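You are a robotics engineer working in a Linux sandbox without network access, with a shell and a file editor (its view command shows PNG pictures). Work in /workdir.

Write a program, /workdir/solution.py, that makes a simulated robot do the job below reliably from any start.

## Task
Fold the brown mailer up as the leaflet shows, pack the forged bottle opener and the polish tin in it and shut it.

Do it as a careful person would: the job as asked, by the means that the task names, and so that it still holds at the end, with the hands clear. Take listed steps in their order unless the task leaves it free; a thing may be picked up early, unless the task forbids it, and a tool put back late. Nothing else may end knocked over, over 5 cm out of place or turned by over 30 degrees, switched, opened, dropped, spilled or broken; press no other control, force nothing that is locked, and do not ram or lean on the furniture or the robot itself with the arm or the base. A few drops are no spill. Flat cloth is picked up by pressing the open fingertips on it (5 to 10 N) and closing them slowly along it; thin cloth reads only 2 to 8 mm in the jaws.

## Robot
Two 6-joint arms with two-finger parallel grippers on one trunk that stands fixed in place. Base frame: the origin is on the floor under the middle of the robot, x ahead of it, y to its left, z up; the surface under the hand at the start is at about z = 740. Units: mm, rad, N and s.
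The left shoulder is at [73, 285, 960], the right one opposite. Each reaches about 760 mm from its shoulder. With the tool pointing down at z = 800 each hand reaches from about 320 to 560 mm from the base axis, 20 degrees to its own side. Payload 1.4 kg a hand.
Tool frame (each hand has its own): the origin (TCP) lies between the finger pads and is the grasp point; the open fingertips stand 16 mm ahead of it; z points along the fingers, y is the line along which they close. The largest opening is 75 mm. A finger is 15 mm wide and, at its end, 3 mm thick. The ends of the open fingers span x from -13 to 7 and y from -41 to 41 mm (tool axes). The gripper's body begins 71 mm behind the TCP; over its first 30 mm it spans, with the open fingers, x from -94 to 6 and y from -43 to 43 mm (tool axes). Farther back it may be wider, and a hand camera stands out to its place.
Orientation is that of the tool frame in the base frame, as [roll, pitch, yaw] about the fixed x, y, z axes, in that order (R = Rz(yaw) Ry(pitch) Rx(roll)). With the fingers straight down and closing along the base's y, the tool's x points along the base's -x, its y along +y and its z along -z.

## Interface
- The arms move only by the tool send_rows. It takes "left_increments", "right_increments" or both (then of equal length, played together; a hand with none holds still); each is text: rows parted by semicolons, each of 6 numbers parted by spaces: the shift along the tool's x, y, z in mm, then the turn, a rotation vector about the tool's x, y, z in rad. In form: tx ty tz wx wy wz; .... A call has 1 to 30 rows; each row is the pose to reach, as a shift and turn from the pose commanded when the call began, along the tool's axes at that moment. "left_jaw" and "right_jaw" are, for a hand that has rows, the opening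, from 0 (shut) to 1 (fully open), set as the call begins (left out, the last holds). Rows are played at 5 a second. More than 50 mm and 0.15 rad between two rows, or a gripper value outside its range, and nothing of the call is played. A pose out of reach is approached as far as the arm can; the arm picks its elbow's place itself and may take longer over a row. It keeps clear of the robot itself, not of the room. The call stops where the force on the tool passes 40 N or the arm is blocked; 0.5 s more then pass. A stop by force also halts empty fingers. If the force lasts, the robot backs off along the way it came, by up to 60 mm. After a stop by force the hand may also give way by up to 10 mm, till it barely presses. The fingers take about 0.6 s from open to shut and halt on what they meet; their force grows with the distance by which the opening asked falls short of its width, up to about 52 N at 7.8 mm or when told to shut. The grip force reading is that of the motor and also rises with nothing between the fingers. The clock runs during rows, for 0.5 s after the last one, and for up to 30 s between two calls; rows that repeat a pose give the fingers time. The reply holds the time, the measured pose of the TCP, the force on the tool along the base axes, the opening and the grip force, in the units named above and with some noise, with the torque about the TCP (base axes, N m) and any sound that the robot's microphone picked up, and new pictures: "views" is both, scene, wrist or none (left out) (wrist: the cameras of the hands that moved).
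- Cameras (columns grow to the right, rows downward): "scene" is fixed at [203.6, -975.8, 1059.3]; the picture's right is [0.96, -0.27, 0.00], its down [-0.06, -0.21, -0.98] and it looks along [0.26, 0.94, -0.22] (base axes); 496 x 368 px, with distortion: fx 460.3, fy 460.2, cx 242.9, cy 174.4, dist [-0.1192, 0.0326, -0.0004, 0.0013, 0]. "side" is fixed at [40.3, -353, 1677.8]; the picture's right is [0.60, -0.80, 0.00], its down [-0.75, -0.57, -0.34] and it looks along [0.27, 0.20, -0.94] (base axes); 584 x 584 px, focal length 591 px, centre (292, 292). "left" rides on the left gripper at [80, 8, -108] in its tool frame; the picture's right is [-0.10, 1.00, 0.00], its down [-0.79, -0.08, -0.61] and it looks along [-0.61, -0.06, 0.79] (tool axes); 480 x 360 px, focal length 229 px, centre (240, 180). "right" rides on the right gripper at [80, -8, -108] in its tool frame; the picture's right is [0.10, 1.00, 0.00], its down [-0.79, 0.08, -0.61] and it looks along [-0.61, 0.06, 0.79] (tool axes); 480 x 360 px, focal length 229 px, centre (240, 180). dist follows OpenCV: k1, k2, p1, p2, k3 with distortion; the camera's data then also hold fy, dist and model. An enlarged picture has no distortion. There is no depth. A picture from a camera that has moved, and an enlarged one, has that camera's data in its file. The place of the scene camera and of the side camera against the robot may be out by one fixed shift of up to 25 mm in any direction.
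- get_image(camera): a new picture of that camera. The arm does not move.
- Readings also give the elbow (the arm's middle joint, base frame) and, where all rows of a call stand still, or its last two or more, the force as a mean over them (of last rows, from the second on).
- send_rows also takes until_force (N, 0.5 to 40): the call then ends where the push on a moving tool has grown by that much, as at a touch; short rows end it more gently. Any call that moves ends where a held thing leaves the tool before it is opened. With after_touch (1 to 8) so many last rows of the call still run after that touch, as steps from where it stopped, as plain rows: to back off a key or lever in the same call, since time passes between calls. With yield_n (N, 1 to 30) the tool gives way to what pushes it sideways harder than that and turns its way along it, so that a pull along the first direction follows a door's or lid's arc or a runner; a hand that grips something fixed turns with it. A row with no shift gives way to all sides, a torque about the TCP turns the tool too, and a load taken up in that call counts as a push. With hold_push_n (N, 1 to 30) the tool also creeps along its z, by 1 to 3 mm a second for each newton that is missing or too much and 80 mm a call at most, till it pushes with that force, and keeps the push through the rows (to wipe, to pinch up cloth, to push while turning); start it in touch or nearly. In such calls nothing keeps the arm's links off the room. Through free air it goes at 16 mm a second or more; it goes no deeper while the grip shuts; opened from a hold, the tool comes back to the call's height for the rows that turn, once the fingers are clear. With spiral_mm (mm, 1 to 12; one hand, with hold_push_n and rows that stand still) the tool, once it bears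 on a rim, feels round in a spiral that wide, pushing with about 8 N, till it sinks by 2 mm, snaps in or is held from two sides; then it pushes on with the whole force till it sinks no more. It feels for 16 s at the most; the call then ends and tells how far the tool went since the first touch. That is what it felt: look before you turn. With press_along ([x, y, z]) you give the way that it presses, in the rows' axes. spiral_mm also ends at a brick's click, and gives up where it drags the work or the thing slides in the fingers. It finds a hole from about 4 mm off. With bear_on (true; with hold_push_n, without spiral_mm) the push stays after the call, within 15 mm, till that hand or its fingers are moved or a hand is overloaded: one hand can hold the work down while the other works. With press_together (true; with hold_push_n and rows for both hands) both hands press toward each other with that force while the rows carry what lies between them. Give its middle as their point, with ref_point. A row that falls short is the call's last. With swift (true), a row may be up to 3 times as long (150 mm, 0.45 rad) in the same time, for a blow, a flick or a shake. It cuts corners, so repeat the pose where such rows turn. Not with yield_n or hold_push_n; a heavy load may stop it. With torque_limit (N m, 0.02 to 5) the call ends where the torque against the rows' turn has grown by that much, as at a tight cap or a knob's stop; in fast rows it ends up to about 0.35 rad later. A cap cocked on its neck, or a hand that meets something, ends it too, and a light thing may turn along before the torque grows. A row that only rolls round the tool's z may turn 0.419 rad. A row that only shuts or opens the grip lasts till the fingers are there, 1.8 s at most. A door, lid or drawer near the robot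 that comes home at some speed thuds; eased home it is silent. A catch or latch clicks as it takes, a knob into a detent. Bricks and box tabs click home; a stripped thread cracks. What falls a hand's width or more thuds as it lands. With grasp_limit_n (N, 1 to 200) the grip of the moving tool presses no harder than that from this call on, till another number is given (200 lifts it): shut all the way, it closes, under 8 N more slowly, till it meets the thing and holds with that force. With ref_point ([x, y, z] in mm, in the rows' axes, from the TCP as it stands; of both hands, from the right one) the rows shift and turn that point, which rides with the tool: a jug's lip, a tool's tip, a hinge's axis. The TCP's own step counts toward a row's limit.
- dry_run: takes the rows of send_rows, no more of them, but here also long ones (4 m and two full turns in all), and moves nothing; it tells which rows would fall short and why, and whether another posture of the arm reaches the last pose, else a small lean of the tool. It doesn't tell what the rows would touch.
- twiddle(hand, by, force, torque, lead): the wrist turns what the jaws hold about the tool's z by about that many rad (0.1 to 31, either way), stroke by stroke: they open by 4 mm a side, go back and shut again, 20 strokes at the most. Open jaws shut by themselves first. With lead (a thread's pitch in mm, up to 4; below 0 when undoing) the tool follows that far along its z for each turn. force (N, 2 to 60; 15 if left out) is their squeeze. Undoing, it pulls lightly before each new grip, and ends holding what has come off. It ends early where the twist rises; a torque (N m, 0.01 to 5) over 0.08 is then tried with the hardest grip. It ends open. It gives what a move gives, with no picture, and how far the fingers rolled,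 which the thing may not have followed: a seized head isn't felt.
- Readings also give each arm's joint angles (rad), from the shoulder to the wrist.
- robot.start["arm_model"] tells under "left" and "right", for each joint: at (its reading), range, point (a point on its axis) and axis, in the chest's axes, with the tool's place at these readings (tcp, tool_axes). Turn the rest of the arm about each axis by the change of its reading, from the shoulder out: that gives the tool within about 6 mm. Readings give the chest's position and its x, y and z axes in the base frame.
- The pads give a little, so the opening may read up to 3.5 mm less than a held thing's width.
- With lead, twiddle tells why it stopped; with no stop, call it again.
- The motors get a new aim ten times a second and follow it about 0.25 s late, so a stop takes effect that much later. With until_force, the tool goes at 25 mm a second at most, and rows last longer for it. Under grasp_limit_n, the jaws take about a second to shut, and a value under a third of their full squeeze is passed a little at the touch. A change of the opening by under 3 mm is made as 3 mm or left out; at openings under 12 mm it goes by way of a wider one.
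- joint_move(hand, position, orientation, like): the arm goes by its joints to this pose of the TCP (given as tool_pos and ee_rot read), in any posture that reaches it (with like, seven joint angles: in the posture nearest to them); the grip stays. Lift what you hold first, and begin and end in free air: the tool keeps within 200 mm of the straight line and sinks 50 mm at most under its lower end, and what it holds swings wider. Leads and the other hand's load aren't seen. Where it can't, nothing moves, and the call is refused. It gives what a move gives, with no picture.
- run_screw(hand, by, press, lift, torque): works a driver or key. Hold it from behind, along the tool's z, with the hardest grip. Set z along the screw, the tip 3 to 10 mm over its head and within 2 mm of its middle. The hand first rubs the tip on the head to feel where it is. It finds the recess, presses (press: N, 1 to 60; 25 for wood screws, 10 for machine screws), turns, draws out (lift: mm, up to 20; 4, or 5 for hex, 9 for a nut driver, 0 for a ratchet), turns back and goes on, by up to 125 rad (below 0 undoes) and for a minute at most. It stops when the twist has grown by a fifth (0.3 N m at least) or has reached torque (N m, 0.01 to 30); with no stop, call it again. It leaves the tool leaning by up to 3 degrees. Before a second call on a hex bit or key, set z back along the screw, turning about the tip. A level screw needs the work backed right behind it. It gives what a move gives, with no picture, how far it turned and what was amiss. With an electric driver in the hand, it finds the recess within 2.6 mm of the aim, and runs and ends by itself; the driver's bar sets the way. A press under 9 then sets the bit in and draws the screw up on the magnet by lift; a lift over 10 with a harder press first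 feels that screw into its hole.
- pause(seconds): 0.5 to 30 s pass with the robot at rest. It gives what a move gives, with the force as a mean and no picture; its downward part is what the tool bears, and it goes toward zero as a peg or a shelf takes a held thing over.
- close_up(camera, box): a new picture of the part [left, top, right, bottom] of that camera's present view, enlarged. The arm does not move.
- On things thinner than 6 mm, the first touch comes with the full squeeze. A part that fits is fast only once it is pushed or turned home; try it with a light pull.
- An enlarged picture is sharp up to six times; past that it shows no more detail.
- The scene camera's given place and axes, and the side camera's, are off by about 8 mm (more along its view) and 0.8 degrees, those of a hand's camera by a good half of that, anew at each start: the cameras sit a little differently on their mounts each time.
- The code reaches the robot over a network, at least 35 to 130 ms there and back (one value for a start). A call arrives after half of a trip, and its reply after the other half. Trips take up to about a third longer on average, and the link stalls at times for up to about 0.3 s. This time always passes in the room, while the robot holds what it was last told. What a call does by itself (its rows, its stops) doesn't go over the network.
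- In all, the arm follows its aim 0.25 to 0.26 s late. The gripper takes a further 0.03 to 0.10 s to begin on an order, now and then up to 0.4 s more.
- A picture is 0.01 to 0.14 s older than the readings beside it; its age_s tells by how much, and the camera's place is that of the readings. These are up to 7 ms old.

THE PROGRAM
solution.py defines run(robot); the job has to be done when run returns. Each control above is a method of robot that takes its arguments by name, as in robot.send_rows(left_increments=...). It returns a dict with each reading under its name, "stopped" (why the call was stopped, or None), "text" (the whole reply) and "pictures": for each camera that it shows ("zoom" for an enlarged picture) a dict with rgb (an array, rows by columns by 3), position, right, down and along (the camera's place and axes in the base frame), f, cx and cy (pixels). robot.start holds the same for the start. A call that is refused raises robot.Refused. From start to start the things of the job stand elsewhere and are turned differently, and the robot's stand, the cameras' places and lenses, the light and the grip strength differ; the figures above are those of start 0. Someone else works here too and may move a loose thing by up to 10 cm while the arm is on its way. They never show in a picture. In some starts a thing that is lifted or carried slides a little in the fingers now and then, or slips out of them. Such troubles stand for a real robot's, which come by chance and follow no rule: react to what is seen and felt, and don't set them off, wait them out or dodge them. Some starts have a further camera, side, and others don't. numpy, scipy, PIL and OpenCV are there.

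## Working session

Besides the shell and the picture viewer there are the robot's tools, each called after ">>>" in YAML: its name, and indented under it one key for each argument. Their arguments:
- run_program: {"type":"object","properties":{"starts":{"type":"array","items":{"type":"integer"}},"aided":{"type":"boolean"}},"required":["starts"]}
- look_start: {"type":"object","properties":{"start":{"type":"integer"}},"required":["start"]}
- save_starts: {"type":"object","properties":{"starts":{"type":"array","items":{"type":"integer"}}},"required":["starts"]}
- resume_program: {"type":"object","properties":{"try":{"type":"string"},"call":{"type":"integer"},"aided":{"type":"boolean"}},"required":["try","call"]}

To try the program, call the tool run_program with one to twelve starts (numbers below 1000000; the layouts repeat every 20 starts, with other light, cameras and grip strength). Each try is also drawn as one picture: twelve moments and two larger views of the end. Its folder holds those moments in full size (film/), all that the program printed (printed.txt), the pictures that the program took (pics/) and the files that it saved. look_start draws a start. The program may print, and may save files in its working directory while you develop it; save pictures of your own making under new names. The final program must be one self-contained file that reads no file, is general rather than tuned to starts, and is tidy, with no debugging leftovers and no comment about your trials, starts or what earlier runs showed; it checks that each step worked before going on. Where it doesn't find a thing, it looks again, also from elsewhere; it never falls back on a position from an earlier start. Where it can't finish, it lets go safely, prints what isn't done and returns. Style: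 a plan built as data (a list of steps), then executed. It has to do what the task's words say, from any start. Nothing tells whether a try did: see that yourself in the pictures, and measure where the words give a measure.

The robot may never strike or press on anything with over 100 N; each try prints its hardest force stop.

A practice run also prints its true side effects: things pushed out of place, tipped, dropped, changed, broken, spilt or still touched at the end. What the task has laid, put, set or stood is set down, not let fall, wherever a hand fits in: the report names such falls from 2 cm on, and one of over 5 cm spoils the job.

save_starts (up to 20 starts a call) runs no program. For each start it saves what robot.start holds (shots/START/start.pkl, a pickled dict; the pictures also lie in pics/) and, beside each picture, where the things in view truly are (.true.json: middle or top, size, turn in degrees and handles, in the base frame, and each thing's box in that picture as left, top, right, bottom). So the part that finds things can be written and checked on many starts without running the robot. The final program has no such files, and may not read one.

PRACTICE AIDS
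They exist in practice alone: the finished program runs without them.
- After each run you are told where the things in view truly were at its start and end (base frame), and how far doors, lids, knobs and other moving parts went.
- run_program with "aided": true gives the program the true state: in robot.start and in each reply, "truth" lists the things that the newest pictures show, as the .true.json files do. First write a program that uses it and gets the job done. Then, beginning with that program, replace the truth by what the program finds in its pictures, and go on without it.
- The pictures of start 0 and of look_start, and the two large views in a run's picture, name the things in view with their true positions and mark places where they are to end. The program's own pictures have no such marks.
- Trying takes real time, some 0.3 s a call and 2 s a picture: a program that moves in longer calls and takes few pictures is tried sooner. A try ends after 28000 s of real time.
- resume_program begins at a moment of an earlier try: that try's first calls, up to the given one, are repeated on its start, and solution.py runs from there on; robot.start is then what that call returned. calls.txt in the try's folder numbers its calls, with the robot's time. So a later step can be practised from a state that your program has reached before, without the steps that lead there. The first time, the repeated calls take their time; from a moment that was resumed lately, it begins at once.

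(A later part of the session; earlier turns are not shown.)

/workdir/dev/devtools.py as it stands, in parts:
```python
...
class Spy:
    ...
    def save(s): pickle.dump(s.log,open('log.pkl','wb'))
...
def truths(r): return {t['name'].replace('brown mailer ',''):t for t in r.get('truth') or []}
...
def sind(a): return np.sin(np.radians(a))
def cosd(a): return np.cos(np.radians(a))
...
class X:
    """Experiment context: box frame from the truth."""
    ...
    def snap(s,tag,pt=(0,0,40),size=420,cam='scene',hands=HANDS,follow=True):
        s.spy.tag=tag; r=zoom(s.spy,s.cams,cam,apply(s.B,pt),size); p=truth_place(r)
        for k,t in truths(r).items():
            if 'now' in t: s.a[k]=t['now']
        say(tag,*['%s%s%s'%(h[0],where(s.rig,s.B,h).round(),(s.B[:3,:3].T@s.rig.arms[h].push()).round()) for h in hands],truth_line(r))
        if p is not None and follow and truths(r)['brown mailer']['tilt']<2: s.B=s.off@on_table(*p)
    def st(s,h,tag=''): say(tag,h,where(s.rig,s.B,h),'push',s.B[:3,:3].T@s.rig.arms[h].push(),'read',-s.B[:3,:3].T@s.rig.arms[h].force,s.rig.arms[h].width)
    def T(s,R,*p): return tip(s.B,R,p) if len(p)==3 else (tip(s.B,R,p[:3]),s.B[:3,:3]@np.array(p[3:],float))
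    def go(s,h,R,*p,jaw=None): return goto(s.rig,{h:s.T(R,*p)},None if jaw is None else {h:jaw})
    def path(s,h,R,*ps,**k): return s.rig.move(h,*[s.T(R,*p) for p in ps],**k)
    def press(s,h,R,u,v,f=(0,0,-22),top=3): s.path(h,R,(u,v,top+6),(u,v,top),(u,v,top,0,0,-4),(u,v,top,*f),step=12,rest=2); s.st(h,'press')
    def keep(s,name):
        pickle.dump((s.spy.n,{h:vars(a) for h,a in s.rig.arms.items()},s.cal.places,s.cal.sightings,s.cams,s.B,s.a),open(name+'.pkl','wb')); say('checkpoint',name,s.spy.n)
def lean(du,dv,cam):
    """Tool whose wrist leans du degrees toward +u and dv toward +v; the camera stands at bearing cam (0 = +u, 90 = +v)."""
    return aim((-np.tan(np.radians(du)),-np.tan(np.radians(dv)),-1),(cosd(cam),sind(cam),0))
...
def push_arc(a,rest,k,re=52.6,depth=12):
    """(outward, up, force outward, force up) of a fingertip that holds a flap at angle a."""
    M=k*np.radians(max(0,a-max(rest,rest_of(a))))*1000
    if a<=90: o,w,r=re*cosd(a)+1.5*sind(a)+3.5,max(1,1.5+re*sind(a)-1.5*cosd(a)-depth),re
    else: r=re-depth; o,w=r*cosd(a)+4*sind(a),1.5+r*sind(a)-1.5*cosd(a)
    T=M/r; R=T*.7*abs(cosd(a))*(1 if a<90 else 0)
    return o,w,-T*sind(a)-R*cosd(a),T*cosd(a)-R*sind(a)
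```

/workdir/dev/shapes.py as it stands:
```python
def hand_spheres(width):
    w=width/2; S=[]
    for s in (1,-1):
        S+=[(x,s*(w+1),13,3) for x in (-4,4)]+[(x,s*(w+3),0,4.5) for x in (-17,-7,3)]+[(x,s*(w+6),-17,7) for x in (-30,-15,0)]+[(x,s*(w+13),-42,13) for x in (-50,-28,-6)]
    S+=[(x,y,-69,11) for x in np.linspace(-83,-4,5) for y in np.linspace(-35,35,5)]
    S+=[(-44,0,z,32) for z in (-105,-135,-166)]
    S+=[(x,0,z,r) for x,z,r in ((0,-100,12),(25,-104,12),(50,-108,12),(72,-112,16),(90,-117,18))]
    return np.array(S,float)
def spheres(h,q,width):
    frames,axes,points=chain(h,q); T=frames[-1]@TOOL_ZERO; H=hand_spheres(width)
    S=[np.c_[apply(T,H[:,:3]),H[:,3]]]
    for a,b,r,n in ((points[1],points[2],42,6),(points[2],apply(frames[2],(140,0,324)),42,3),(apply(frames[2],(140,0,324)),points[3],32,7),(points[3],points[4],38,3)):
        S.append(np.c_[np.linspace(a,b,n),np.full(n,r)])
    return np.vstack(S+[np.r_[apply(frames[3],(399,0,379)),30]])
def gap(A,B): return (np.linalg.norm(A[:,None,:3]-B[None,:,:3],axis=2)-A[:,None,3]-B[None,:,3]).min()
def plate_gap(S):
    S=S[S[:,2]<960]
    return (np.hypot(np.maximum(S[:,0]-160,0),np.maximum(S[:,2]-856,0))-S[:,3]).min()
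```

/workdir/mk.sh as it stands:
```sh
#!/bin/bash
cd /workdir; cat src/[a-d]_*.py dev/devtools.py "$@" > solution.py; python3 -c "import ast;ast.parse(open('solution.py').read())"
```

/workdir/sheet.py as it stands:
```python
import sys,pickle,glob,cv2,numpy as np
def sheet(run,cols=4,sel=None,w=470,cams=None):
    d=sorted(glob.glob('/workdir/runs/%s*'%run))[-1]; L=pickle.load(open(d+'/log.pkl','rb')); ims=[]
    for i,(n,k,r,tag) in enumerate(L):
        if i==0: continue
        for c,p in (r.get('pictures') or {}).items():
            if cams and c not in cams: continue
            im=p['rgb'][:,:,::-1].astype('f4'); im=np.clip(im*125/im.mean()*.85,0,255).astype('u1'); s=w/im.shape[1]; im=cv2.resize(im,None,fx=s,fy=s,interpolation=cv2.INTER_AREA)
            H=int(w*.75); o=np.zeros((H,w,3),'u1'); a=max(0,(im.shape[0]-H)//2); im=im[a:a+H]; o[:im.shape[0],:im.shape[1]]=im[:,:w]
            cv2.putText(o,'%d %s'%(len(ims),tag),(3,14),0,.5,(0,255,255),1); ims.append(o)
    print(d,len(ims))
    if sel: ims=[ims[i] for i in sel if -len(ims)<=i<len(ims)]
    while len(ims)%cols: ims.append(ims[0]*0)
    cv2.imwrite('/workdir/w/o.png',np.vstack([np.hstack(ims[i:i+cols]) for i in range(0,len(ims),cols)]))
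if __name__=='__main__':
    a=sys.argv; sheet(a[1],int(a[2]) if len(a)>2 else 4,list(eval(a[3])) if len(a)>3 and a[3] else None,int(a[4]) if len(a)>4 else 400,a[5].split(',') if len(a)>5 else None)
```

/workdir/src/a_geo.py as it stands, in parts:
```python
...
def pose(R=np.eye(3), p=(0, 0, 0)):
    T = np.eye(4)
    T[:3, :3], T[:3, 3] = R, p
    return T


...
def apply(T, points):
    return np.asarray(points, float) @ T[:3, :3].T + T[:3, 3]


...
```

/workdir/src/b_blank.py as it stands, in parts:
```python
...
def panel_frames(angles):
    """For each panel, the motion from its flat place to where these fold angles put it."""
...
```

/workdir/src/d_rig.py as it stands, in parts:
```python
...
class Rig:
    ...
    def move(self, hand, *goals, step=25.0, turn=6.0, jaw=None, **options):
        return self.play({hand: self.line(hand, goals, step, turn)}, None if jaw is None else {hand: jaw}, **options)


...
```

View /workdir/w/o.png

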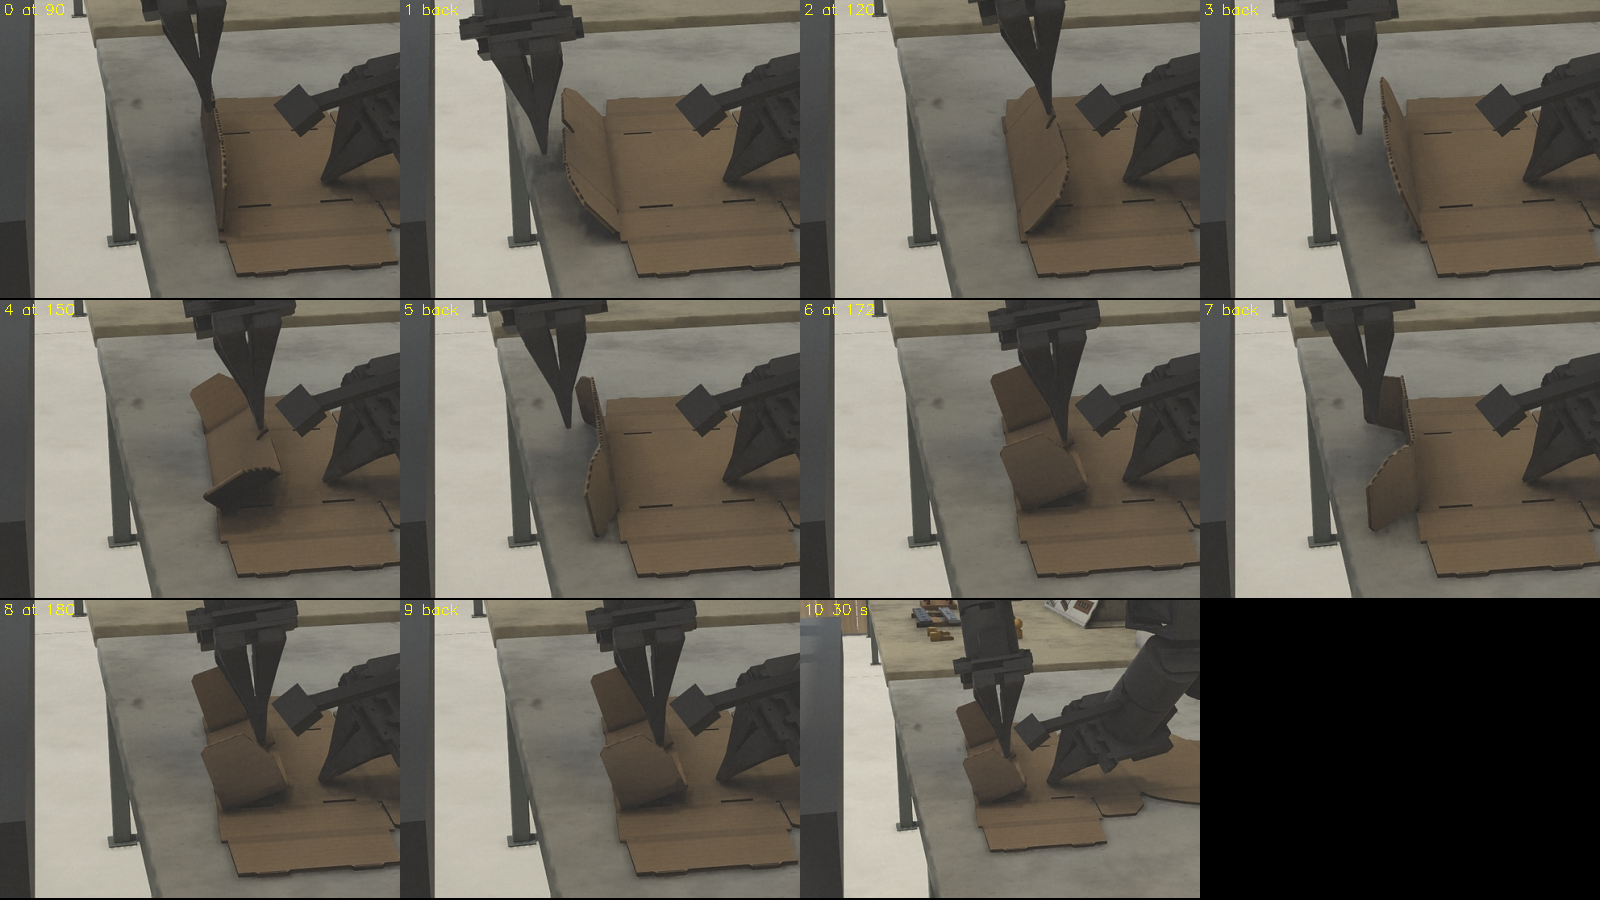

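```bash
cd /workdir; cat > dev/x7.py <<'E'
def run(robot):
    x=X(robot,'/workdir/runs/023_start4/c.pkl'); rig=x.rig
    try:
        RW=lean(-20,-6,190); U=-10
        def P(a):
            o,w,fo,fw=push_arc(a,180,.4); return (U,-56.4-o,w)
        x.path('left',RW,(U,-16,30),*[P(a) for a in (135,120,105,90,75,65)],step=15); x.snap('released',(-60,-40,30),300,hands=[])
        def E(f,off=7,r=40): return (-94.8-r*cosd(f)-off*sind(f),-56.4+r*sind(f)-off*cosd(f),26)
        x.path('left',RW,(U,-85,70),(*E(-65)[:2],70),E(-65),step=20)
        at=-65
        for top in (-15,10,45,90,150):
            x.path('left',RW,*[E(f) for f in np.linspace(at,top,int((top-at)/15)+2)[1:]],step=15,rest=2); x.snap('at %d'%top,(-60,-40,30),300,hands=['left'])
            at=max(-65,top-95)
            x.path('left',RW,*[E(f) for f in np.linspace(top,at,int((top-at)/20)+2)[1:]],step=20,rest=1); x.snap('back',(-60,-40,30),300,hands=[])
        x.keep('d')
        at=125
        x.path('left',RW,(*E(55)[:2],70),(*E(at,-7)[:2],70),E(at,-7),step=20)
        for top in (45,10,-30):
            x.path('left',RW,*[E(f,-7) for f in np.linspace(at,top,int((at-top)/15)+2)[1:]],step=15,rest=2); x.snap('at %d'%top,(-60,-40,30),300,hands=['left'])
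            at=110
            x.path('left',RW,*[E(f,-7) for f in np.linspace(top,at,int((at-top)/20)+2)[1:]],step=20,rest=1); x.snap('back',(-60,-40,30),300,hands=[])
    finally: x.spy.save()
E
./mk.sh dev/x7.py; python3 dev/mock.py 023 -1
```

```text
ok 19 calls 43 s
```

>>> resume_program:
  try: "023_start4"
  call: 98
  aided: true

```text
start 4: the program ran to its end; ended at 223 s after 36 calls; force stops 2, the hardest at 53 N; side effects: wares box is still touched; picture: runs/024_start4/film.png
truly, at the start (base frame, mm): brown mailer middle [350.0, -43.0, 741.0], turned -95.0 degrees; forged bottle opener middle [582.0, -356.0, 750.0], turned -98.0 degrees; brown mailer inside top [354.0, -43.0, 743.0], turned -95.0 degrees; polish tin middle [524.0, 154.0, 750.0], turned -44.0 degrees; brown mailer left inner wall middle [365.0, 141.0, 741.0], turned to 0.0 degrees (shut 90.0, open 0.0); brown mailer right inner wall middle [335.0, -227.0, 741.0], turned to 0.0 degrees (shut 90.0, open 0.0); brown mailer left wall top middle [362.0, 111.0, 741.0], turned to 0.0 degrees (shut 90.0, open 0.0); brown mailer right wall top middle [337.0, -197.0, 741.0], turned to 0.0 degrees (shut 90.0, open 0.0); brown mailer left front ear middle [278.0, 83.0, 741.0], turned to -0.0 degrees (shut 90.0, open 0.0); brown mailer left outer wall middle [360.0, 82.0, 741.0], turned to -0.0 degrees (shut 90.0, open 0.0); brown mailer right front ear middle [259.0, -156.0, 741.0], turned to -0.0 degrees (shut 90.0, open 0.0); brown mailer right outer wall middle [340.0, -168.0, 741.0], turned to -0.0 degrees (shut 90.0, open 0.0); brown mailer left back ear middle [441.0, 70.0, 741.0], turned to 0.0 degrees (shut 90.0, open 0.0)
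truly, at the end (base frame, mm): brown mailer middle [406.0, -117.0, 742.0], turned -111.0 degrees; forged bottle opener middle [581.0, -359.0, 750.0], turned -98.0 degrees; brown mailer inside top [410.0, -119.0, 743.0], turned -111.0 degrees; polish tin middle [524.0, 154.0, 750.0], turned -44.0 degrees; brown mailer front wall middle [351.0, -96.0, 768.0], turned to 85.0 degrees (shut 90.0, open 0.0); brown mailer left front ear middle [391.0, 16.0, 766.0], turned to -8.6 degrees (shut 90.0, open 0.0); brown mailer left outer wall middle [451.0, -1.0, 742.0], turned to 0.0 degrees (shut 90.0, open 0.0); brown mailer left wall top middle [462.0, 27.0, 742.0], turned to 1.0 degrees (shut 90.0, open 0.0); brown mailer left inner wall middle [473.0, 54.0, 742.0], turned to 0.7 degrees (shut 90.0, open 0.0); brown mailer left back ear middle [525.0, -35.0, 742.0], turned to 0.0 degrees (shut 90.0, open 0.0); brown mailer back wall middle [483.0, -147.0, 742.0], turned to -0.0 degrees (shut 90.0, open 0.0); brown mailer right front ear middle [294.0, -195.0, 765.0], turned to -45.1 degrees (shut 90.0, open 0.0); brown mailer right outer wall middle [361.0, -234.0, 742.0], turned to 0.3 degrees (shut 90.0, open 0.0); brown mailer right wall top middle [350.0, -262.0, 742.0], turned to 0.0 degrees (shut 90.0, open 0.0); brown mailer right back ear middle [439.0, -258.0, 742.0], turned to 0.8 degrees (shut 90.0, open 0.0); brown mailer right inner wall middle [339.0, -289.0, 742.0], turned to 0.0 degrees (shut 90.0, open 0.0)
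truly, parts that move: brown mailer left inner wall turns from 90 (shut) to 0 (open) degrees: 0 at the start, 0 to 0.7 on the way, 0.7 at the end; brown mailer right inner wall turns from 90 (shut) to 0 (open) degrees: 0 at the start, 0 to 0 on the way, 0 at the end; brown mailer left wall top turns from 90 (shut) to 0 (open) degrees: 0 at the start, 0 to 1.3 on the way, 1 at the end; brown mailer right wall top turns from 90 (shut) to 0 (open) degrees: 0 at the start, 0 to 0 on the way, 0 at the end; brown mailer left front ear turns from 90 (shut) to 0 (open) degrees: -0 at the start, -78.9 to 11.1 on the way, -8.6 at the end; brown mailer left outer wall turns from 90 (shut) to 0 (open) degrees: -0 at the start, -0.7 to 0.1 on the way, 0 at the end; brown mailer right front ear turns from 90 (shut) to 0 (open) degrees: -0 at the start, -78.9 to -0 on the way, -45.1 at the end; brown mailer right outer wall turns from 90 (shut) to 0 (open) degrees: -0 at the start, -0 to 0.3 on the way, 0.3 at the end
```

```bash
cd /workdir; cat runs/024_start4/say.txt | sed 's/\[34.*tilt 0//'; python3 sheet.py 024 5 '' 320
```

```text
released  | front 97, Lfront ear -45, Rfront ear -45
at -15 l[-140.  -78.   22.][-0. -1. 11.] [350.0, -42.0, 741.0] yaw -96 tilt 0 | front 97, Lfront ear -25, Rfront ear -45
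back [350.0, -42.0, 741.0] yaw -96 tilt 0 | front 97, Lfront ear -36, Rfront ear -45
at 10 l[-144.  -64.   20.][-1. -1. 15.] [351.0, -42.0, 741.0] yaw -97 tilt 0 | front 97, Lfront ear -8, Rfront ear -45
back [351.0, -42.0, 741.0] yaw -97 tilt 0 | front 97, Lfront ear -24, Rfront ear -45
at 45 l[-137.  -43.   21.][1. 1. 8.] [354.0, -42.0, 742.0] yaw -98 tilt 0 | front 103, Lfront ear 11, Rfront ear -45
back [354.0, -42.0, 741.0] yaw -99 tilt 0 | front 97, Lfront ear -4, Rfront ear -45
at 90 l[-112.  -23.   21.][ 1. -0.  8.] [374.0, -66.0, 742.0] yaw -103 tilt 0 | front 102, Lfront ear 5, Lwall top 1, Rfront ear -45
back [387.0, -77.0, 742.0] yaw -107 tilt 0 | front 97, Lfront ear 1, Lwall top 1, Rfront ear -45
at 150 l[-69. -38.  17.][-1. -0. 10.] [407.0, -119.0, 742.0] yaw -110 tilt 0 | front 97, Lfront ear 1, Lwall top 1, Rfront ear -45
back [413.0, -121.0, 741.0] yaw -114 tilt 0 | front 106, Lfront ear 6, Lwall top 1, Rfront ear -45
checkpoint d 121
at 45 l[-122.  -33.   17.][-0. -0.  8.] [412.0, -121.0, 742.0] yaw -114 tilt 0 | front 96, Lfront ear 1, Lwall top 1, Rfront ear -45
back [412.0, -121.0, 742.0] yaw -114 tilt 0 | front 96, Lfront ear 1, Lwall top 1, Rfront ear -45
at 10 l[-137.  -52.   15.][-1. -1. 11.] [412.0, -121.0, 742.0] yaw -114 tilt 0 | front 93, Lfront ear -6, Lwall top 1, Rfront ear -45
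back [412.0, -121.0, 742.0] yaw -114 tilt 0 | front 93, Lfront ear -6, Lwall top 1, Rfront ear -45
at -30 l[-139.  -77.   16.][-0. -1. 11.] [406.0, -117.0, 742.0] yaw -111 tilt 0 | front 85, Lfront ear -15, Lwall top 1, Rfront ear -45
back [406.0, -117.0, 742.0] yaw -111 tilt 0 | front 85, Lfront ear -9, Lwall top 1, Rfront ear -45
/workdir/runs/024_start4 17
```

View /workdir/w/o.png

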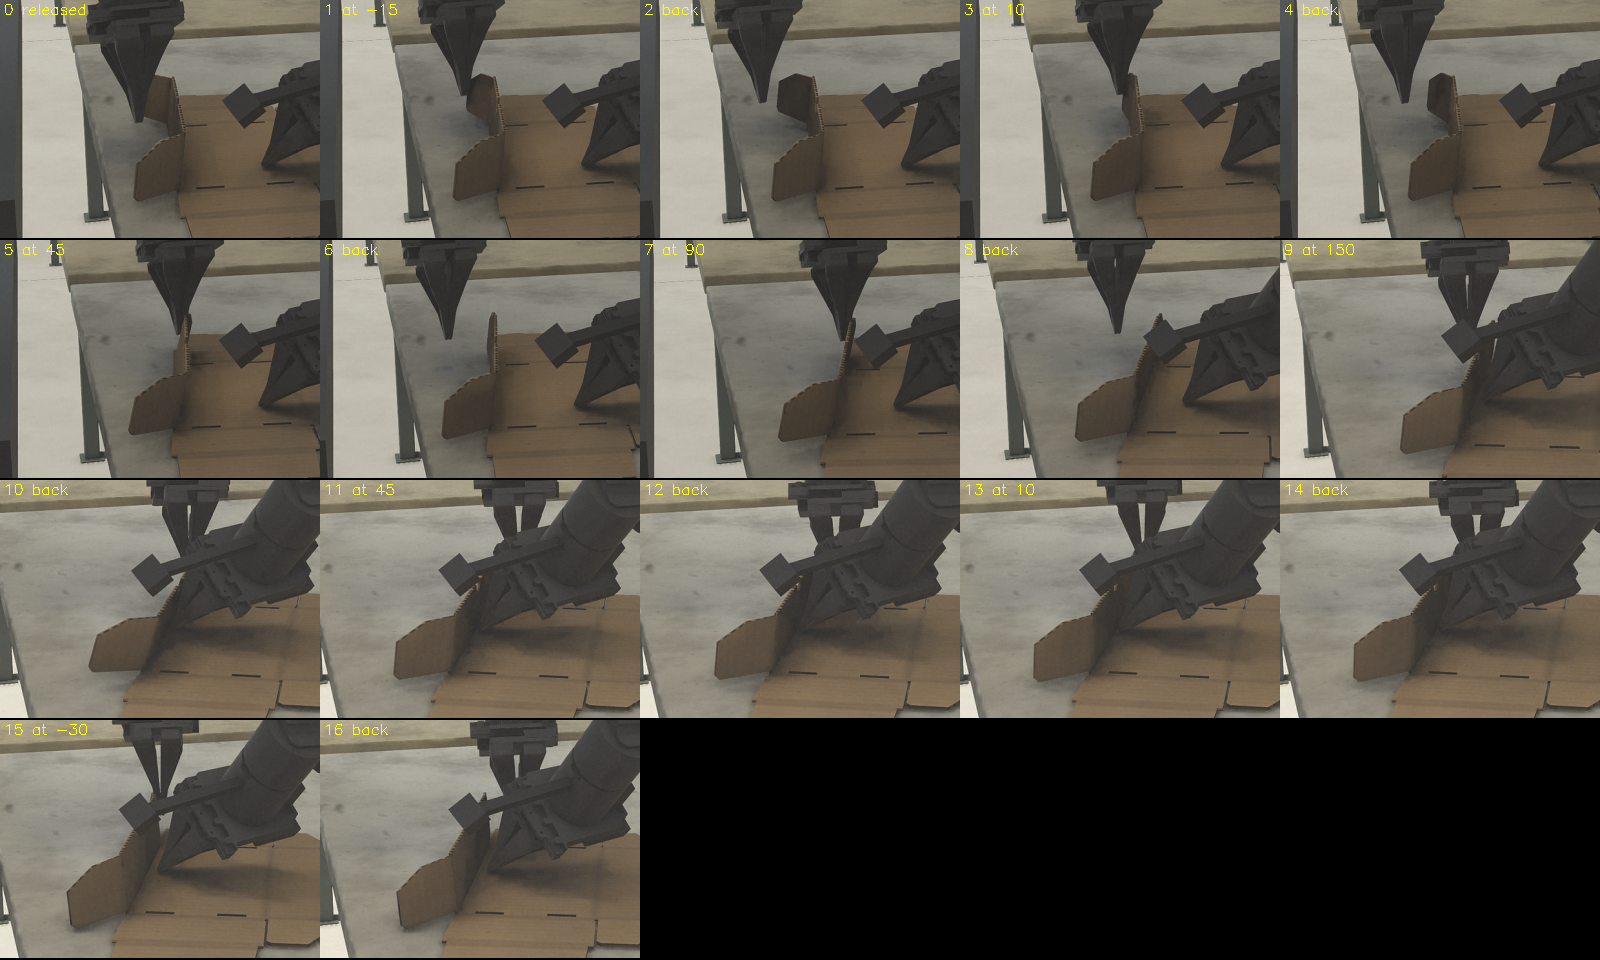

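```bash
cd /workdir; cat > dev/x8.py <<'E'
def run(robot):
    x=X(robot,'/workdir/runs/022_start4/b.pkl'); rig=x.rig
    try:
        RH=lean(40,20,-60); RW=lean(-20,-6,180); U=-22
        x.path('right',RH,(10,5,3),(10,5,25),(25,25,25),step=12); x.press('right',RH,25,25,(0,-3,-22))
        rest=34
        def P(a,rest):
            o,w,fo,fw=push_arc(a,rest,.4); return (U,-56.4-o,w,0,-fo,fw)
        S=lambda t:x.snap(t,(0,-40,30),300,hands=[])
        x.path('left',RW,(U,-112,25),P(rest-4,rest),step=12); at=rest-4
        for top,hold in ((112,0),(112,0),(112,0),(112,3),(112,10),(112,30),(112,60)):
            x.path('left',RW,*[P(a,rest) for a in np.linspace(at,top,int((top-at)/9)+2)],step=15,rest=1)
            while hold>0: x.spy.pause(seconds=min(hold,30)); hold-=30
            S('at %d'%top); rest=60; at=40
            x.path('left',RW,*[P(a,rest) for a in np.linspace(top,at,6)],step=15,rest=1); S('back')
        x.spy.pause(seconds=30); S('30 s')
        RW=lean(-20,0,180)
        def Q(a): return (U,-56.4-40*cosd(a)+5*sind(a),1.5+40*sind(a)+3*cosd(a))
        x.path('left',RW,(U,-105,70),(U,-50,70),Q(100),step=20)
        for a in (68,62,56,48,38,28):
            x.path('left',RW,Q(a+20),Q(a),step=10,rest=1); S('rev %d'%a)
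            x.path('left',RW,Q(a+35),step=15,rest=1); S('back')
        x.path('left',RW,(U,-70,70),(U,-115,70),(U,-115,20),step=20); rest=40; at=30
        for top in (55,70,90,112):
            x.path('left',RW,*[P(a,rest) for a in np.linspace(at,top,int((top-at)/9)+2)],step=15,rest=1); S('at %d'%top)
            x.path('left',RW,*[P(a,180) for a in np.linspace(top,at,6)],step=15,rest=1); S('back')
    finally: x.spy.save()
E
./mk.sh dev/x8.py; python3 dev/mock.py 022 -1
```

```text
ok 39 calls 80 s
```

>>> resume_program:
  try: "022_start4"
  call: 73
  aided: true

```text
start 4: the program ran to its end; ended at 332 s after 80 calls; force stops 0; side effects: wares box is still touched; wares box front is still touched; picture: runs/025_start4/film.png
truly, at the start (base frame, mm): brown mailer middle [350.0, -43.0, 741.0], turned -95.0 degrees; forged bottle opener middle [582.0, -356.0, 750.0], turned -98.0 degrees; brown mailer inside top [354.0, -43.0, 743.0], turned -95.0 degrees; polish tin middle [524.0, 154.0, 750.0], turned -44.0 degrees; brown mailer left inner wall middle [365.0, 141.0, 741.0], turned to 0.0 degrees (shut 90.0, open 0.0); brown mailer right inner wall middle [335.0, -227.0, 741.0], turned to 0.0 degrees (shut 90.0, open 0.0); brown mailer left wall top middle [362.0, 111.0, 741.0], turned to 0.0 degrees (shut 90.0, open 0.0); brown mailer right wall top middle [337.0, -197.0, 741.0], turned to 0.0 degrees (shut 90.0, open 0.0); brown mailer left front ear middle [278.0, 83.0, 741.0], turned to -0.0 degrees (shut 90.0, open 0.0); brown mailer left outer wall middle [360.0, 82.0, 741.0], turned to -0.0 degrees (shut 90.0, open 0.0); brown mailer right front ear middle [259.0, -156.0, 741.0], turned to -0.0 degrees (shut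 90.0, open 0.0); brown mailer right outer wall middle [340.0, -168.0, 741.0], turned to -0.0 degrees (shut 90.0, open 0.0); brown mailer left back ear middle [441.0, 70.0, 741.0], turned to 0.0 degrees (shut 90.0, open 0.0)
truly, at the end (base frame, mm): brown mailer middle [345.0, -41.0, 741.0], turned -95.0 degrees; forged bottle opener middle [582.0, -356.0, 750.0], turned -98.0 degrees; brown mailer inside top [349.0, -41.0, 743.0], turned -95.0 degrees; polish tin middle [524.0, 154.0, 750.0], turned -44.0 degrees; brown mailer front wall middle [264.0, -33.0, 750.0], turned to 18.2 degrees (shut 90.0, open 0.0); brown mailer back wall middle [427.0, -49.0, 742.0], turned to 0.0 degrees (shut 90.0, open 0.0); brown mailer right outer wall middle [333.0, -165.0, 742.0], turned to 0.1 degrees (shut 90.0, open 0.0); brown mailer left front ear middle [276.0, 86.0, 749.0], turned to -0.0 degrees (shut 90.0, open 0.0); brown mailer right back ear middle [414.0, -168.0, 742.0], turned to 0.0 degrees (shut 90.0, open 0.0); brown mailer right wall top middle [330.0, -195.0, 742.0], turned to -0.0 degrees (shut 90.0, open 0.0); brown mailer right front ear middle [253.0, -152.0, 749.0], turned to -0.0 degrees (shut 90.0, open 0.0); brown mailer lid middle [508.0, -57.0, 742.0], turned to -0.0 degrees (shut 90.0, open 0.0); brown mailer left outer wall middle [357.0, 84.0, 742.0], turned to 0.0 degrees (shut 90.0, open 0.0); brown mailer right inner wall middle [327.0, -224.0, 742.0], turned to -0.0 degrees (shut 90.0, open 0.0); brown mailer right lid wing middle [499.0, -163.0, 742.0], turned to 0.0 degrees (shut 90.0, open 0.0); brown mailer left wall top middle [359.0, 113.0, 742.0], turned to -0.0 degrees (shut 90.0, open 0.0)
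truly, parts that move: brown mailer left inner wall turns from 90 (shut) to 0 (open) degrees: 0 at the start, 0 to 0 on the way, 0 at the end; brown mailer right inner wall turns from 90 (shut) to 0 (open) degrees: 0 at the start, 0 to 0 on the way, -0 at the end; brown mailer left wall top turns from 90 (shut) to 0 (open) degrees: 0 at the start, 0 to 0 on the way, -0 at the end; brown mailer right wall top turns from 90 (shut) to 0 (open) degrees: 0 at the start, 0 to 0 on the way, -0 at the end; brown mailer left front ear turns from 90 (shut) to 0 (open) degrees: -0 at the start, -0 to -0 on the way, -0 at the end; brown mailer left outer wall turns from 90 (shut) to 0 (open) degrees: -0 at the start, -0 to -0 on the way, 0 at the end; brown mailer right front ear turns from 90 (shut) to 0 (open) degrees: -0 at the start, -0 to -0 on the way, -0 at the end; brown mailer right outer wall turns from 90 (shut) to 0 (open) degrees: -0 at the start, -0 to 0.1 on the way, 0.1 at the end
```

```bash
cd /workdir; cat runs/025_start4/say.txt | sed 's/\[3[45].*tilt 0//'
```

```text
press right [24.  24.1  7.3] push [  0.9  -2.6 -21.7] read [ -0.8  -6.5 -25.3] 0.0
at 112  | front 92
back  | front 28
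at 112  | front 46
back  | front 28
at 112  | front 46
back  | front 29
at 112  | front 46
back  | front 28
at 112  | front 46
back  | front 28
at 112  | front 46
back  | front 28
at 112  | front 46
back  | front 28
30 s  | front 27
rev 68  | front 46
back  | front 46
rev 62  | front 46
back  | front 46
rev 56  | front 46
back  | front 46
rev 48  | front 46
back  | front 46
rev 38  | front 43
back  | front 46
rev 28  | front 36
back  | front 46
at 55  | front 61
back  | front 61
at 70  | front 82
back  | front 61
at 90  | front 102
back  | front 61
at 112  | front 62
back  | front 18
```

```bash
cd /workdir; python3 sheet.py 025 5 '[0,1,2,3,14,15,23,25,26,27,28,29,31,33,34]' 320
```

```text
/workdir/runs/025_start4 35
```

View /workdir/w/o.png

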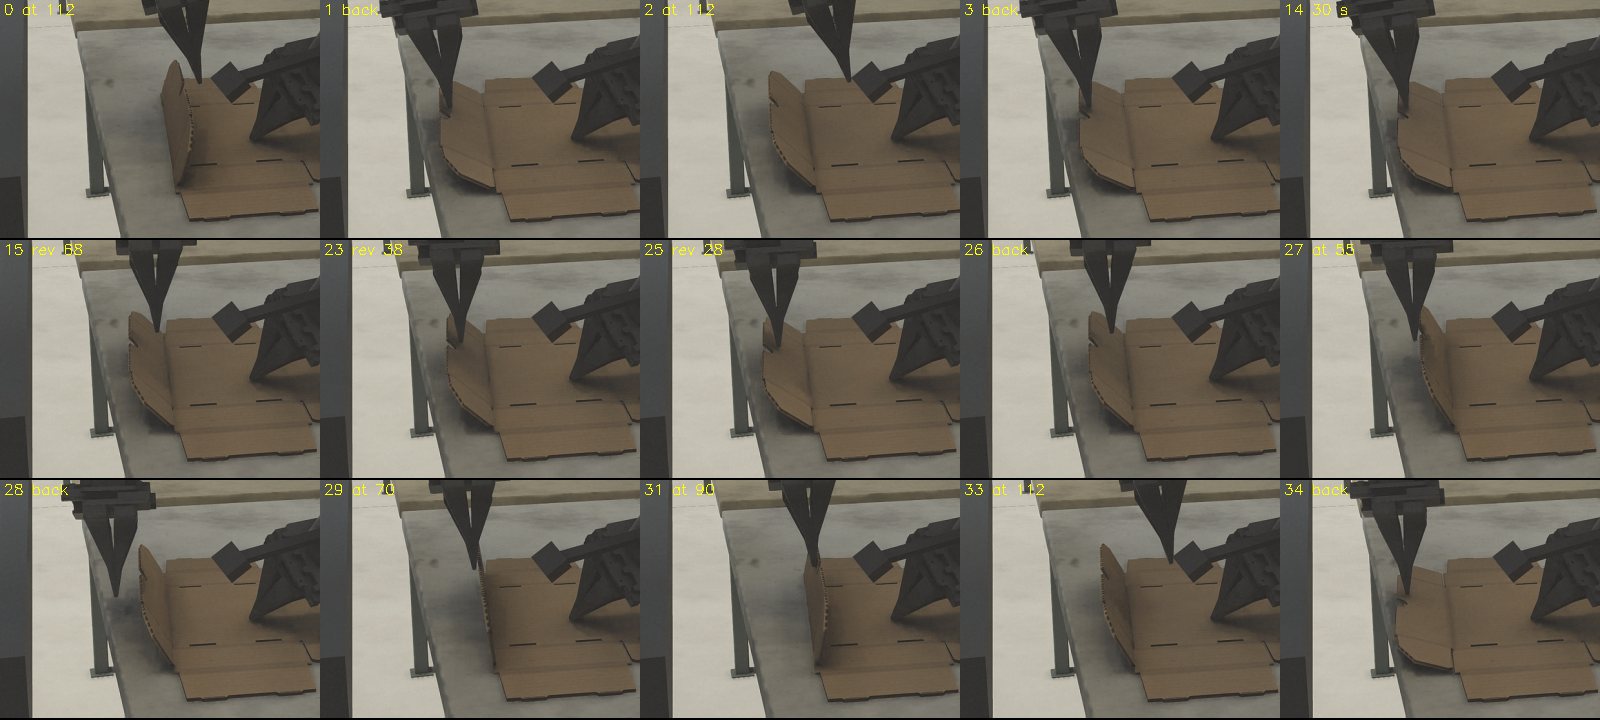

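```bash
cd /workdir; cat >> dev/devtools.py <<'E'
def e2(a): return np.array([-cosd(a),sind(a)])
def n2(a): return np.array([-sind(a),-cosd(a)])
def moment(a,k): return k*np.radians(min(a,.43*a+7))*1000
def wall_tip(a,depth=18,face=96,k=.4,rest=0):
    """(inward, up, force inward, force up) for a wall hinged at (0,1.5)."""
    edge=np.array([0,1.5])+52.6*e2(a)+1.5*n2(a); p=edge-depth*e2(max(a,face))-(2.5*max(0,sind(a)),0)
    M=min(moment(a,k),k*np.radians(max(0,a-rest))*1000); r=52.6 if a<face else 52.6-depth
    return p[0],max(p[1],1),M/r*(sind(a) if a>90 else 1/max(sind(a),.6)),min(0,M/r*cosd(a))
def roll_tip(o,e,depth,face=96):
    """(inward, up) for the side flap with outer angle o and elbow angle e."""
    edge=np.array([0,1.5])+53*e2(o)+6.8*e2(o+e/2)+50.5*e2(o+e)+1.5*n2(o+e)
    p=edge-depth*e2(max(o+e,face))
    return p[0],p[1]
E
cat > dev/x9.py <<'E'
def run(robot):
    x=X(robot,'/workdir/runs/022_start4/b.pkl'); rig=x.rig
    try:
        RH=lean(40,20,-60); RW=lean(-20,-6,190); U=-25
        x.path('right',RH,(10,5,3),(10,5,25),(10,15,25),step=12); x.press('right',RH,10,15,(0,-3,-24))
        def P(a,rest):
            i,w,fi,fw=wall_tip(a,rest=rest); return (U,-56.4+i,w,0,fi,fw)
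        S=lambda t,h=['left']:x.snap(t,(-80,-30,30),320,hands=h)
        x.path('left',RW,(U,-112,25),P(30,35),step=12)
        x.path('left',RW,*[P(a,35) for a in np.linspace(30,128,11)],step=15,rest=2); S('at 128')
        x.spy.pause(seconds=10); S('10 s')
        x.path('left',RW,*[P(a,70) for a in np.linspace(128,50,7)],step=15,rest=1); S('back')
        a=x.a.get('front wall',72)
        def E(f,off=7,r=38):
            F=panel_frames({'front':a,'left front ear':f})['left front ear']; return tuple(apply(F,(-94.8-r,-56.4-22,1.5-off)))
        p=E(-25,12)
        x.path('left',RW,(U,-100,70),(*p[:2],70),p,step=20)
        x.path('left',RW,*[E(f) for f in np.linspace(-10,165,13)],step=15,rest=2); S('ear 165')
        x.path('left',RW,*[E(f) for f in np.linspace(150,60,6)],step=20,rest=1); S('ear back')
        x.path('left',RW,(*E(60)[:2],80),step=20)
        x.keep('ear')
        RS=lean(-8,-25,270)
        x.go('left',RS,-216,0,60)
        x.path('left',RS,(-216,0,6),(-216,0,0,0,0,-2),step=12,rest=2); x.st('left')
        x.path('left',RS,(-209.5,0,0,3,0,-2),step=3,rest=2); x.st('left')
        def Q(o,e,f,fw=0,depth=3,dy=0):
            i,w=roll_tip(o,e,depth); return (-98.2+i-2.5-dy,0,max(w,0),f,0,fw)
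        x.path('left',RS,Q(0,0,8,-1),step=5,rest=2); x.st('left')
        x.path('left',RS,Q(2,5,8,2),Q(5,12,7,2),Q(11,22,5,1),Q(20,30,4),Q(32,40,3),Q(45,50,2),step=15,rest=1); S('lifted')
        x.path('left',RS,(-215,0,70),step=20,rest=1); S('let go')
        x.keep('flap')
        RS=lean(0,-25,270)
        x.path('left',RS,(-260,0,60),(-255,0,32),step=20,jaw=75)
        x.path('left',RS,*[Q(o,e,f,fw,15,37.5) for o,e,f,fw in ((20,15,0,0),(30,30,1,0),(42,42,2,0),(55,55,2,0),(66,66,2,0),(76,78,2,-1))],step=15,rest=1); S('76/78')
        x.path('left',RS,*[Q(o,e,f,fw,15,36) for o,e,f,fw in ((84,92,2,-2),(89,108,1,-3),(92,125,0,-5))],step=15,rest=1); S('92/125')
        x.keep('over')
        x.path('left',RS,(-99,0,28),(-96,0,22),(-95,0,20),step=15,jaw=0,rest=5,grasp_limit_n=30); x.st('left'); S('pinched')
        x.path('left',RS,(-95,0,20),jaw=30,rest=3); S('opened')
        x.path('left',RS,(-95,0,90),step=20); S('up')
    finally: x.spy.save()
E
./mk.sh dev/x9.py; python3 dev/mock.py 022 -1
```

```text
ok 21 calls 49 s
```

>>> resume_program:
  try: "022_start4"
  call: 73
  aided: true

```text
start 4: the program ran to its end; ended at 174 s after 34 calls; force stops 0; side effects: wares box is still touched; picture: runs/026_start4/film.png
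truly, at the start (base frame, mm): brown mailer middle [350.0, -43.0, 741.0], turned -95.0 degrees; forged bottle opener middle [582.0, -356.0, 750.0], turned -98.0 degrees; brown mailer inside top [354.0, -43.0, 743.0], turned -95.0 degrees; polish tin middle [524.0, 154.0, 750.0], turned -44.0 degrees; brown mailer left inner wall middle [365.0, 141.0, 741.0], turned to 0.0 degrees (shut 90.0, open 0.0); brown mailer right inner wall middle [335.0, -227.0, 741.0], turned to 0.0 degrees (shut 90.0, open 0.0); brown mailer left wall top middle [362.0, 111.0, 741.0], turned to 0.0 degrees (shut 90.0, open 0.0); brown mailer right wall top middle [337.0, -197.0, 741.0], turned to 0.0 degrees (shut 90.0, open 0.0); brown mailer left front ear middle [278.0, 83.0, 741.0], turned to -0.0 degrees (shut 90.0, open 0.0); brown mailer left outer wall middle [360.0, 82.0, 741.0], turned to -0.0 degrees (shut 90.0, open 0.0); brown mailer right front ear middle [259.0, -156.0, 741.0], turned to -0.0 degrees (shut 90.0, open 0.0); brown mailer right outer wall middle [340.0, -168.0, 741.0], turned to -0.0 degrees (shut 90.0, open 0.0); brown mailer left back ear middle [441.0, 70.0, 741.0], turned to 0.0 degrees (shut 90.0, open 0.0)
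truly, at the end (base frame, mm): brown mailer middle [348.0, -42.0, 741.0], turned -95.0 degrees; forged bottle opener middle [582.0, -356.0, 750.0], turned -98.0 degrees; brown mailer inside top [351.0, -42.0, 743.0], turned -95.0 degrees; polish tin middle [524.0, 154.0, 750.0], turned -44.0 degrees; brown mailer back wall middle [430.0, -50.0, 741.0], turned to 0.0 degrees (shut 90.0, open 0.0); brown mailer front wall middle [288.0, -36.0, 768.0], turned to 82.7 degrees (shut 90.0, open 0.0); brown mailer left front ear middle [299.0, 83.0, 766.0], turned to 0.0 degrees (shut 90.0, open 0.0); brown mailer right outer wall middle [336.0, -166.0, 742.0], turned to 0.9 degrees (shut 90.0, open 0.0); brown mailer left outer wall middle [359.0, 83.0, 742.0], turned to 0.2 degrees (shut 90.0, open 0.0); brown mailer right back ear middle [418.0, -169.0, 742.0], turned to 0.7 degrees (shut 90.0, open 0.0); brown mailer left wall top middle [362.0, 112.0, 742.0], turned to 4.2 degrees (shut 90.0, open 0.0); brown mailer right front ear middle [276.0, -155.0, 766.0], turned to -0.8 degrees (shut 90.0, open 0.0); brown mailer right wall top middle [333.0, -196.0, 742.0], turned to -0.0 degrees (shut 90.0, open 0.0); brown mailer left inner wall middle [365.0, 142.0, 744.0], turned to -1.5 degrees (shut 90.0, open 0.0); brown mailer left back ear middle [440.0, 70.0, 742.0], turned to 0.0 degrees (shut 90.0, open 0.0); brown mailer lid middle [511.0, -57.0, 742.0], turned to -0.0 degrees (shut 90.0, open 0.0)
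truly, parts that move: brown mailer left inner wall turns from 90 (shut) to 0 (open) degrees: 0 at the start, -1.5 to 0 on the way, -1.5 at the end; brown mailer right inner wall turns from 90 (shut) to 0 (open) degrees: 0 at the start, 0 to 0 on the way, -0 at the end; brown mailer left wall top turns from 90 (shut) to 0 (open) degrees: 0 at the start, 0 to 4.2 on the way, 4.2 at the end; brown mailer right wall top turns from 90 (shut) to 0 (open) degrees: 0 at the start, 0 to 0 on the way, -0 at the end; brown mailer left front ear turns from 90 (shut) to 0 (open) degrees: -0 at the start, -9.6 to 12.9 on the way, 0 at the end; brown mailer left outer wall turns from 90 (shut) to 0 (open) degrees: -0 at the start, -1.2 to 0.2 on the way, 0.2 at the end; brown mailer right front ear turns from 90 (shut) to 0 (open) degrees: -0 at the start, -9.6 to -0 on the way, -0.8 at the end; brown mailer right outer wall turns from 90 (shut) to 0 (open) degrees: -0 at the start, -0 to 0.9 on the way, 0.9 at the end
```

```bash
cd /workdir; cat runs/026_start4/say.txt | sed 's/741.0//'; python3 sheet.py 026 4 '' 400
```

```text
press right [ 7.3 12.9  7.9] push [  2.3  -2.  -22.7] read [  0.9  -6.1 -24.9] 0.0
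at 128 l[-25. -23.  36.][ 1.  7. -8.] [348.0, -42.0, ] yaw -95 tilt 0 | front 138, Lfront ear -8, Rfront ear -8
10 s l[-25. -22.  36.][ 1.  7. -8.] [348.0, -42.0, ] yaw -95 tilt 0 | front 139, Lfront ear -10, Rfront ear -10
back l[-25. -97.  24.][-1. -0.  3.] [348.0, -42.0, ] yaw -95 tilt 0 | front 83
ear 165 l[-77. -61.  22.][ 4.  4. -2.] [348.0, -42.0, ] yaw -95 tilt 0 | front 100, Lfront ear 13, Lwall top 2
ear back l[-114.  -50.   27.][-3.  5.  1.] [348.0, -42.0, 742.0] yaw -95 tilt 0 | front 105, Lfront ear 12, Louter -1, Lwall top 2
checkpoint ear 88
 left [-216.6   -3.4    2. ] push [ 0.1  0.4 -2.1] read [ 0.4  1.3 -8.5] 0.0
 left [-209.    -4.8    1.8] push [ 2.8  0.9 -2.8] read [ 3.4  1.7 -1.9] 0.0
 left [-210.4   -6.3    0.9] push [ 7.5  0.7 -0.1] read [ 7.   0.9 -5.2] 0.0
lifted l[-129.    1.   99.][-1. -0. -0.] [348.0, -42.0, ] yaw -95 tilt 0 | front 83, Linner -2, Lwall top 4
let go l[-215.   -2.   69.][-2. -3.  8.] [348.0, -42.0, ] yaw -95 tilt 0 | front 83, Linner -2, Lwall top 4
checkpoint flap 96
76/78 l[-109.   -4.   77.][-1.  0.  1.] [348.0, -42.0, ] yaw -95 tilt 0 | front 83, Linner -2, Lwall top 4
92/125 l[-102.   -9.   35.][-0.  1. -2.] [348.0, -42.0, ] yaw -95 tilt 0 | front 83, Linner -2, Lwall top 4
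checkpoint over 101
 left [-94.   -0.4  22.4] push [-0.3 -0.1  0.7] read [ 0.4  0.5 -0.3] 26.2
pinched l[-94.  -0.  22.][-0. -0.  1.] [348.0, -42.0, ] yaw -95 tilt 0 | front 83, Linner -2, Lwall top 4
opened l[-94.  -1.  21.][-0. -0.  2.] [348.0, -42.0, ] yaw -95 tilt 0 | front 83, Linner -2, Lwall top 4
up l[-94.  -2.  89.][-1. -1.  4.] [348.0, -42.0, ] yaw -95 tilt 0 | front 83, Linner -2, Lwall top 4
/workdir/runs/026_start4 12
```

View /workdir/w/o.png

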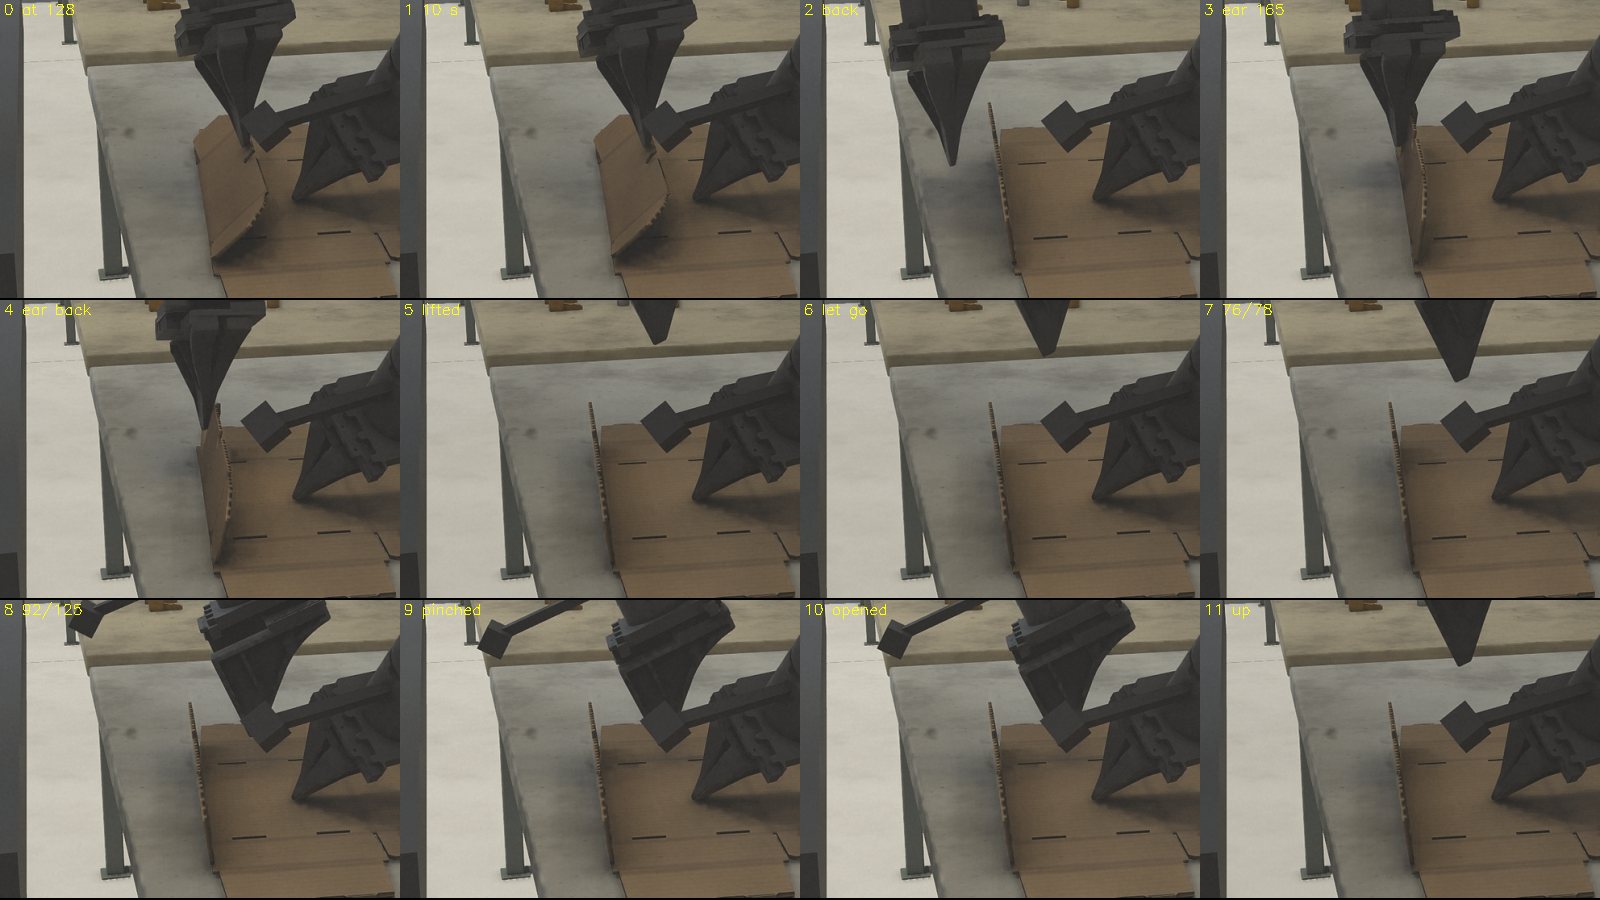

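```bash
cd /workdir; cat >> dev/devtools.py <<'E'
def hook(B,R,p,width=0,d=(1,0,0)):
    """Pose with the trailing finger's inner corner (or, shut, the leading outer corner) over p and the lowest corner at p's height."""
    s=-np.sign(R[:,1]@d); c=np.array([0,s*width/2 if width else -s*2.4,16]); t=np.array(p[:3],float)-R@c
    low=min((R@(a,b*(width/2+2.4),16)+t)[2] for a in (-7,6.5) for b in (-1,1)); t[2]+=p[2]-low
    return (B@pose(R,t),B[:3,:3]@np.array(p[3:] if len(p)>3 else (0,0,0),float))
def wrist(x,h,tag,box=(170,150,310,255)):
    x.spy.tag=tag; r=x.spy.close_up(camera=h,box=list(box)); T=truths(r)
    for k,t in T.items():
        if 'now' in t: x.a[k]=t['now']
    return r
E
cat > dev/x10.py <<'E'
def run(robot):
    x=X(robot,'/workdir/runs/026_start4/ear.pkl'); rig=x.rig
    try:
        x.go('left',lean(0,0,270),-220,0,60)
        for lu,lv,W,P in ((-8,-25,0,8),(-8,0,0,8),(-20,0,0,8),(-10,0,30,8),(-20,0,30,8),(-20,0,30,4),(-20,-25,30,8),(-35,0,30,8),(-35,0,30,4)):
            R=lean(lu,lv,270); tag='%s'%((lu,lv,W,P),)
            def M(*ps,**k): rig.move('left',*[hook(x.B,R,p,W) for p in ps],**k)
            M((-215,0,25),jaw=W,rest=3); M((-215,0,5),(-215,0,0,0,0,-3),step=12,rest=2); x.st('left')
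            M((-208,0,0,2,0,-3),(-208,0,0,P,0,-2),step=3,rest=2); x.st('left'); wrist(x,'left',tag,(160,170,320,290))
            M((-208,0,2,P,0,0),(-207.5,0,7,P,0,1),(-206.5,0,15,P*.8,0,1),rest=2); wrist(x,'left','up',(160,170,320,290)); x.snap(tag,hands=['left'])
            M((-218,0,15),(-218,0,30),(-195,0,30),(-195,0,3,0,0,-3),(-195,0,20),rest=0)
    finally: x.spy.save()
E
./mk.sh dev/x10.py; python3 dev/mock.py 026 15
```

```text
ok 46 calls 84 s
```

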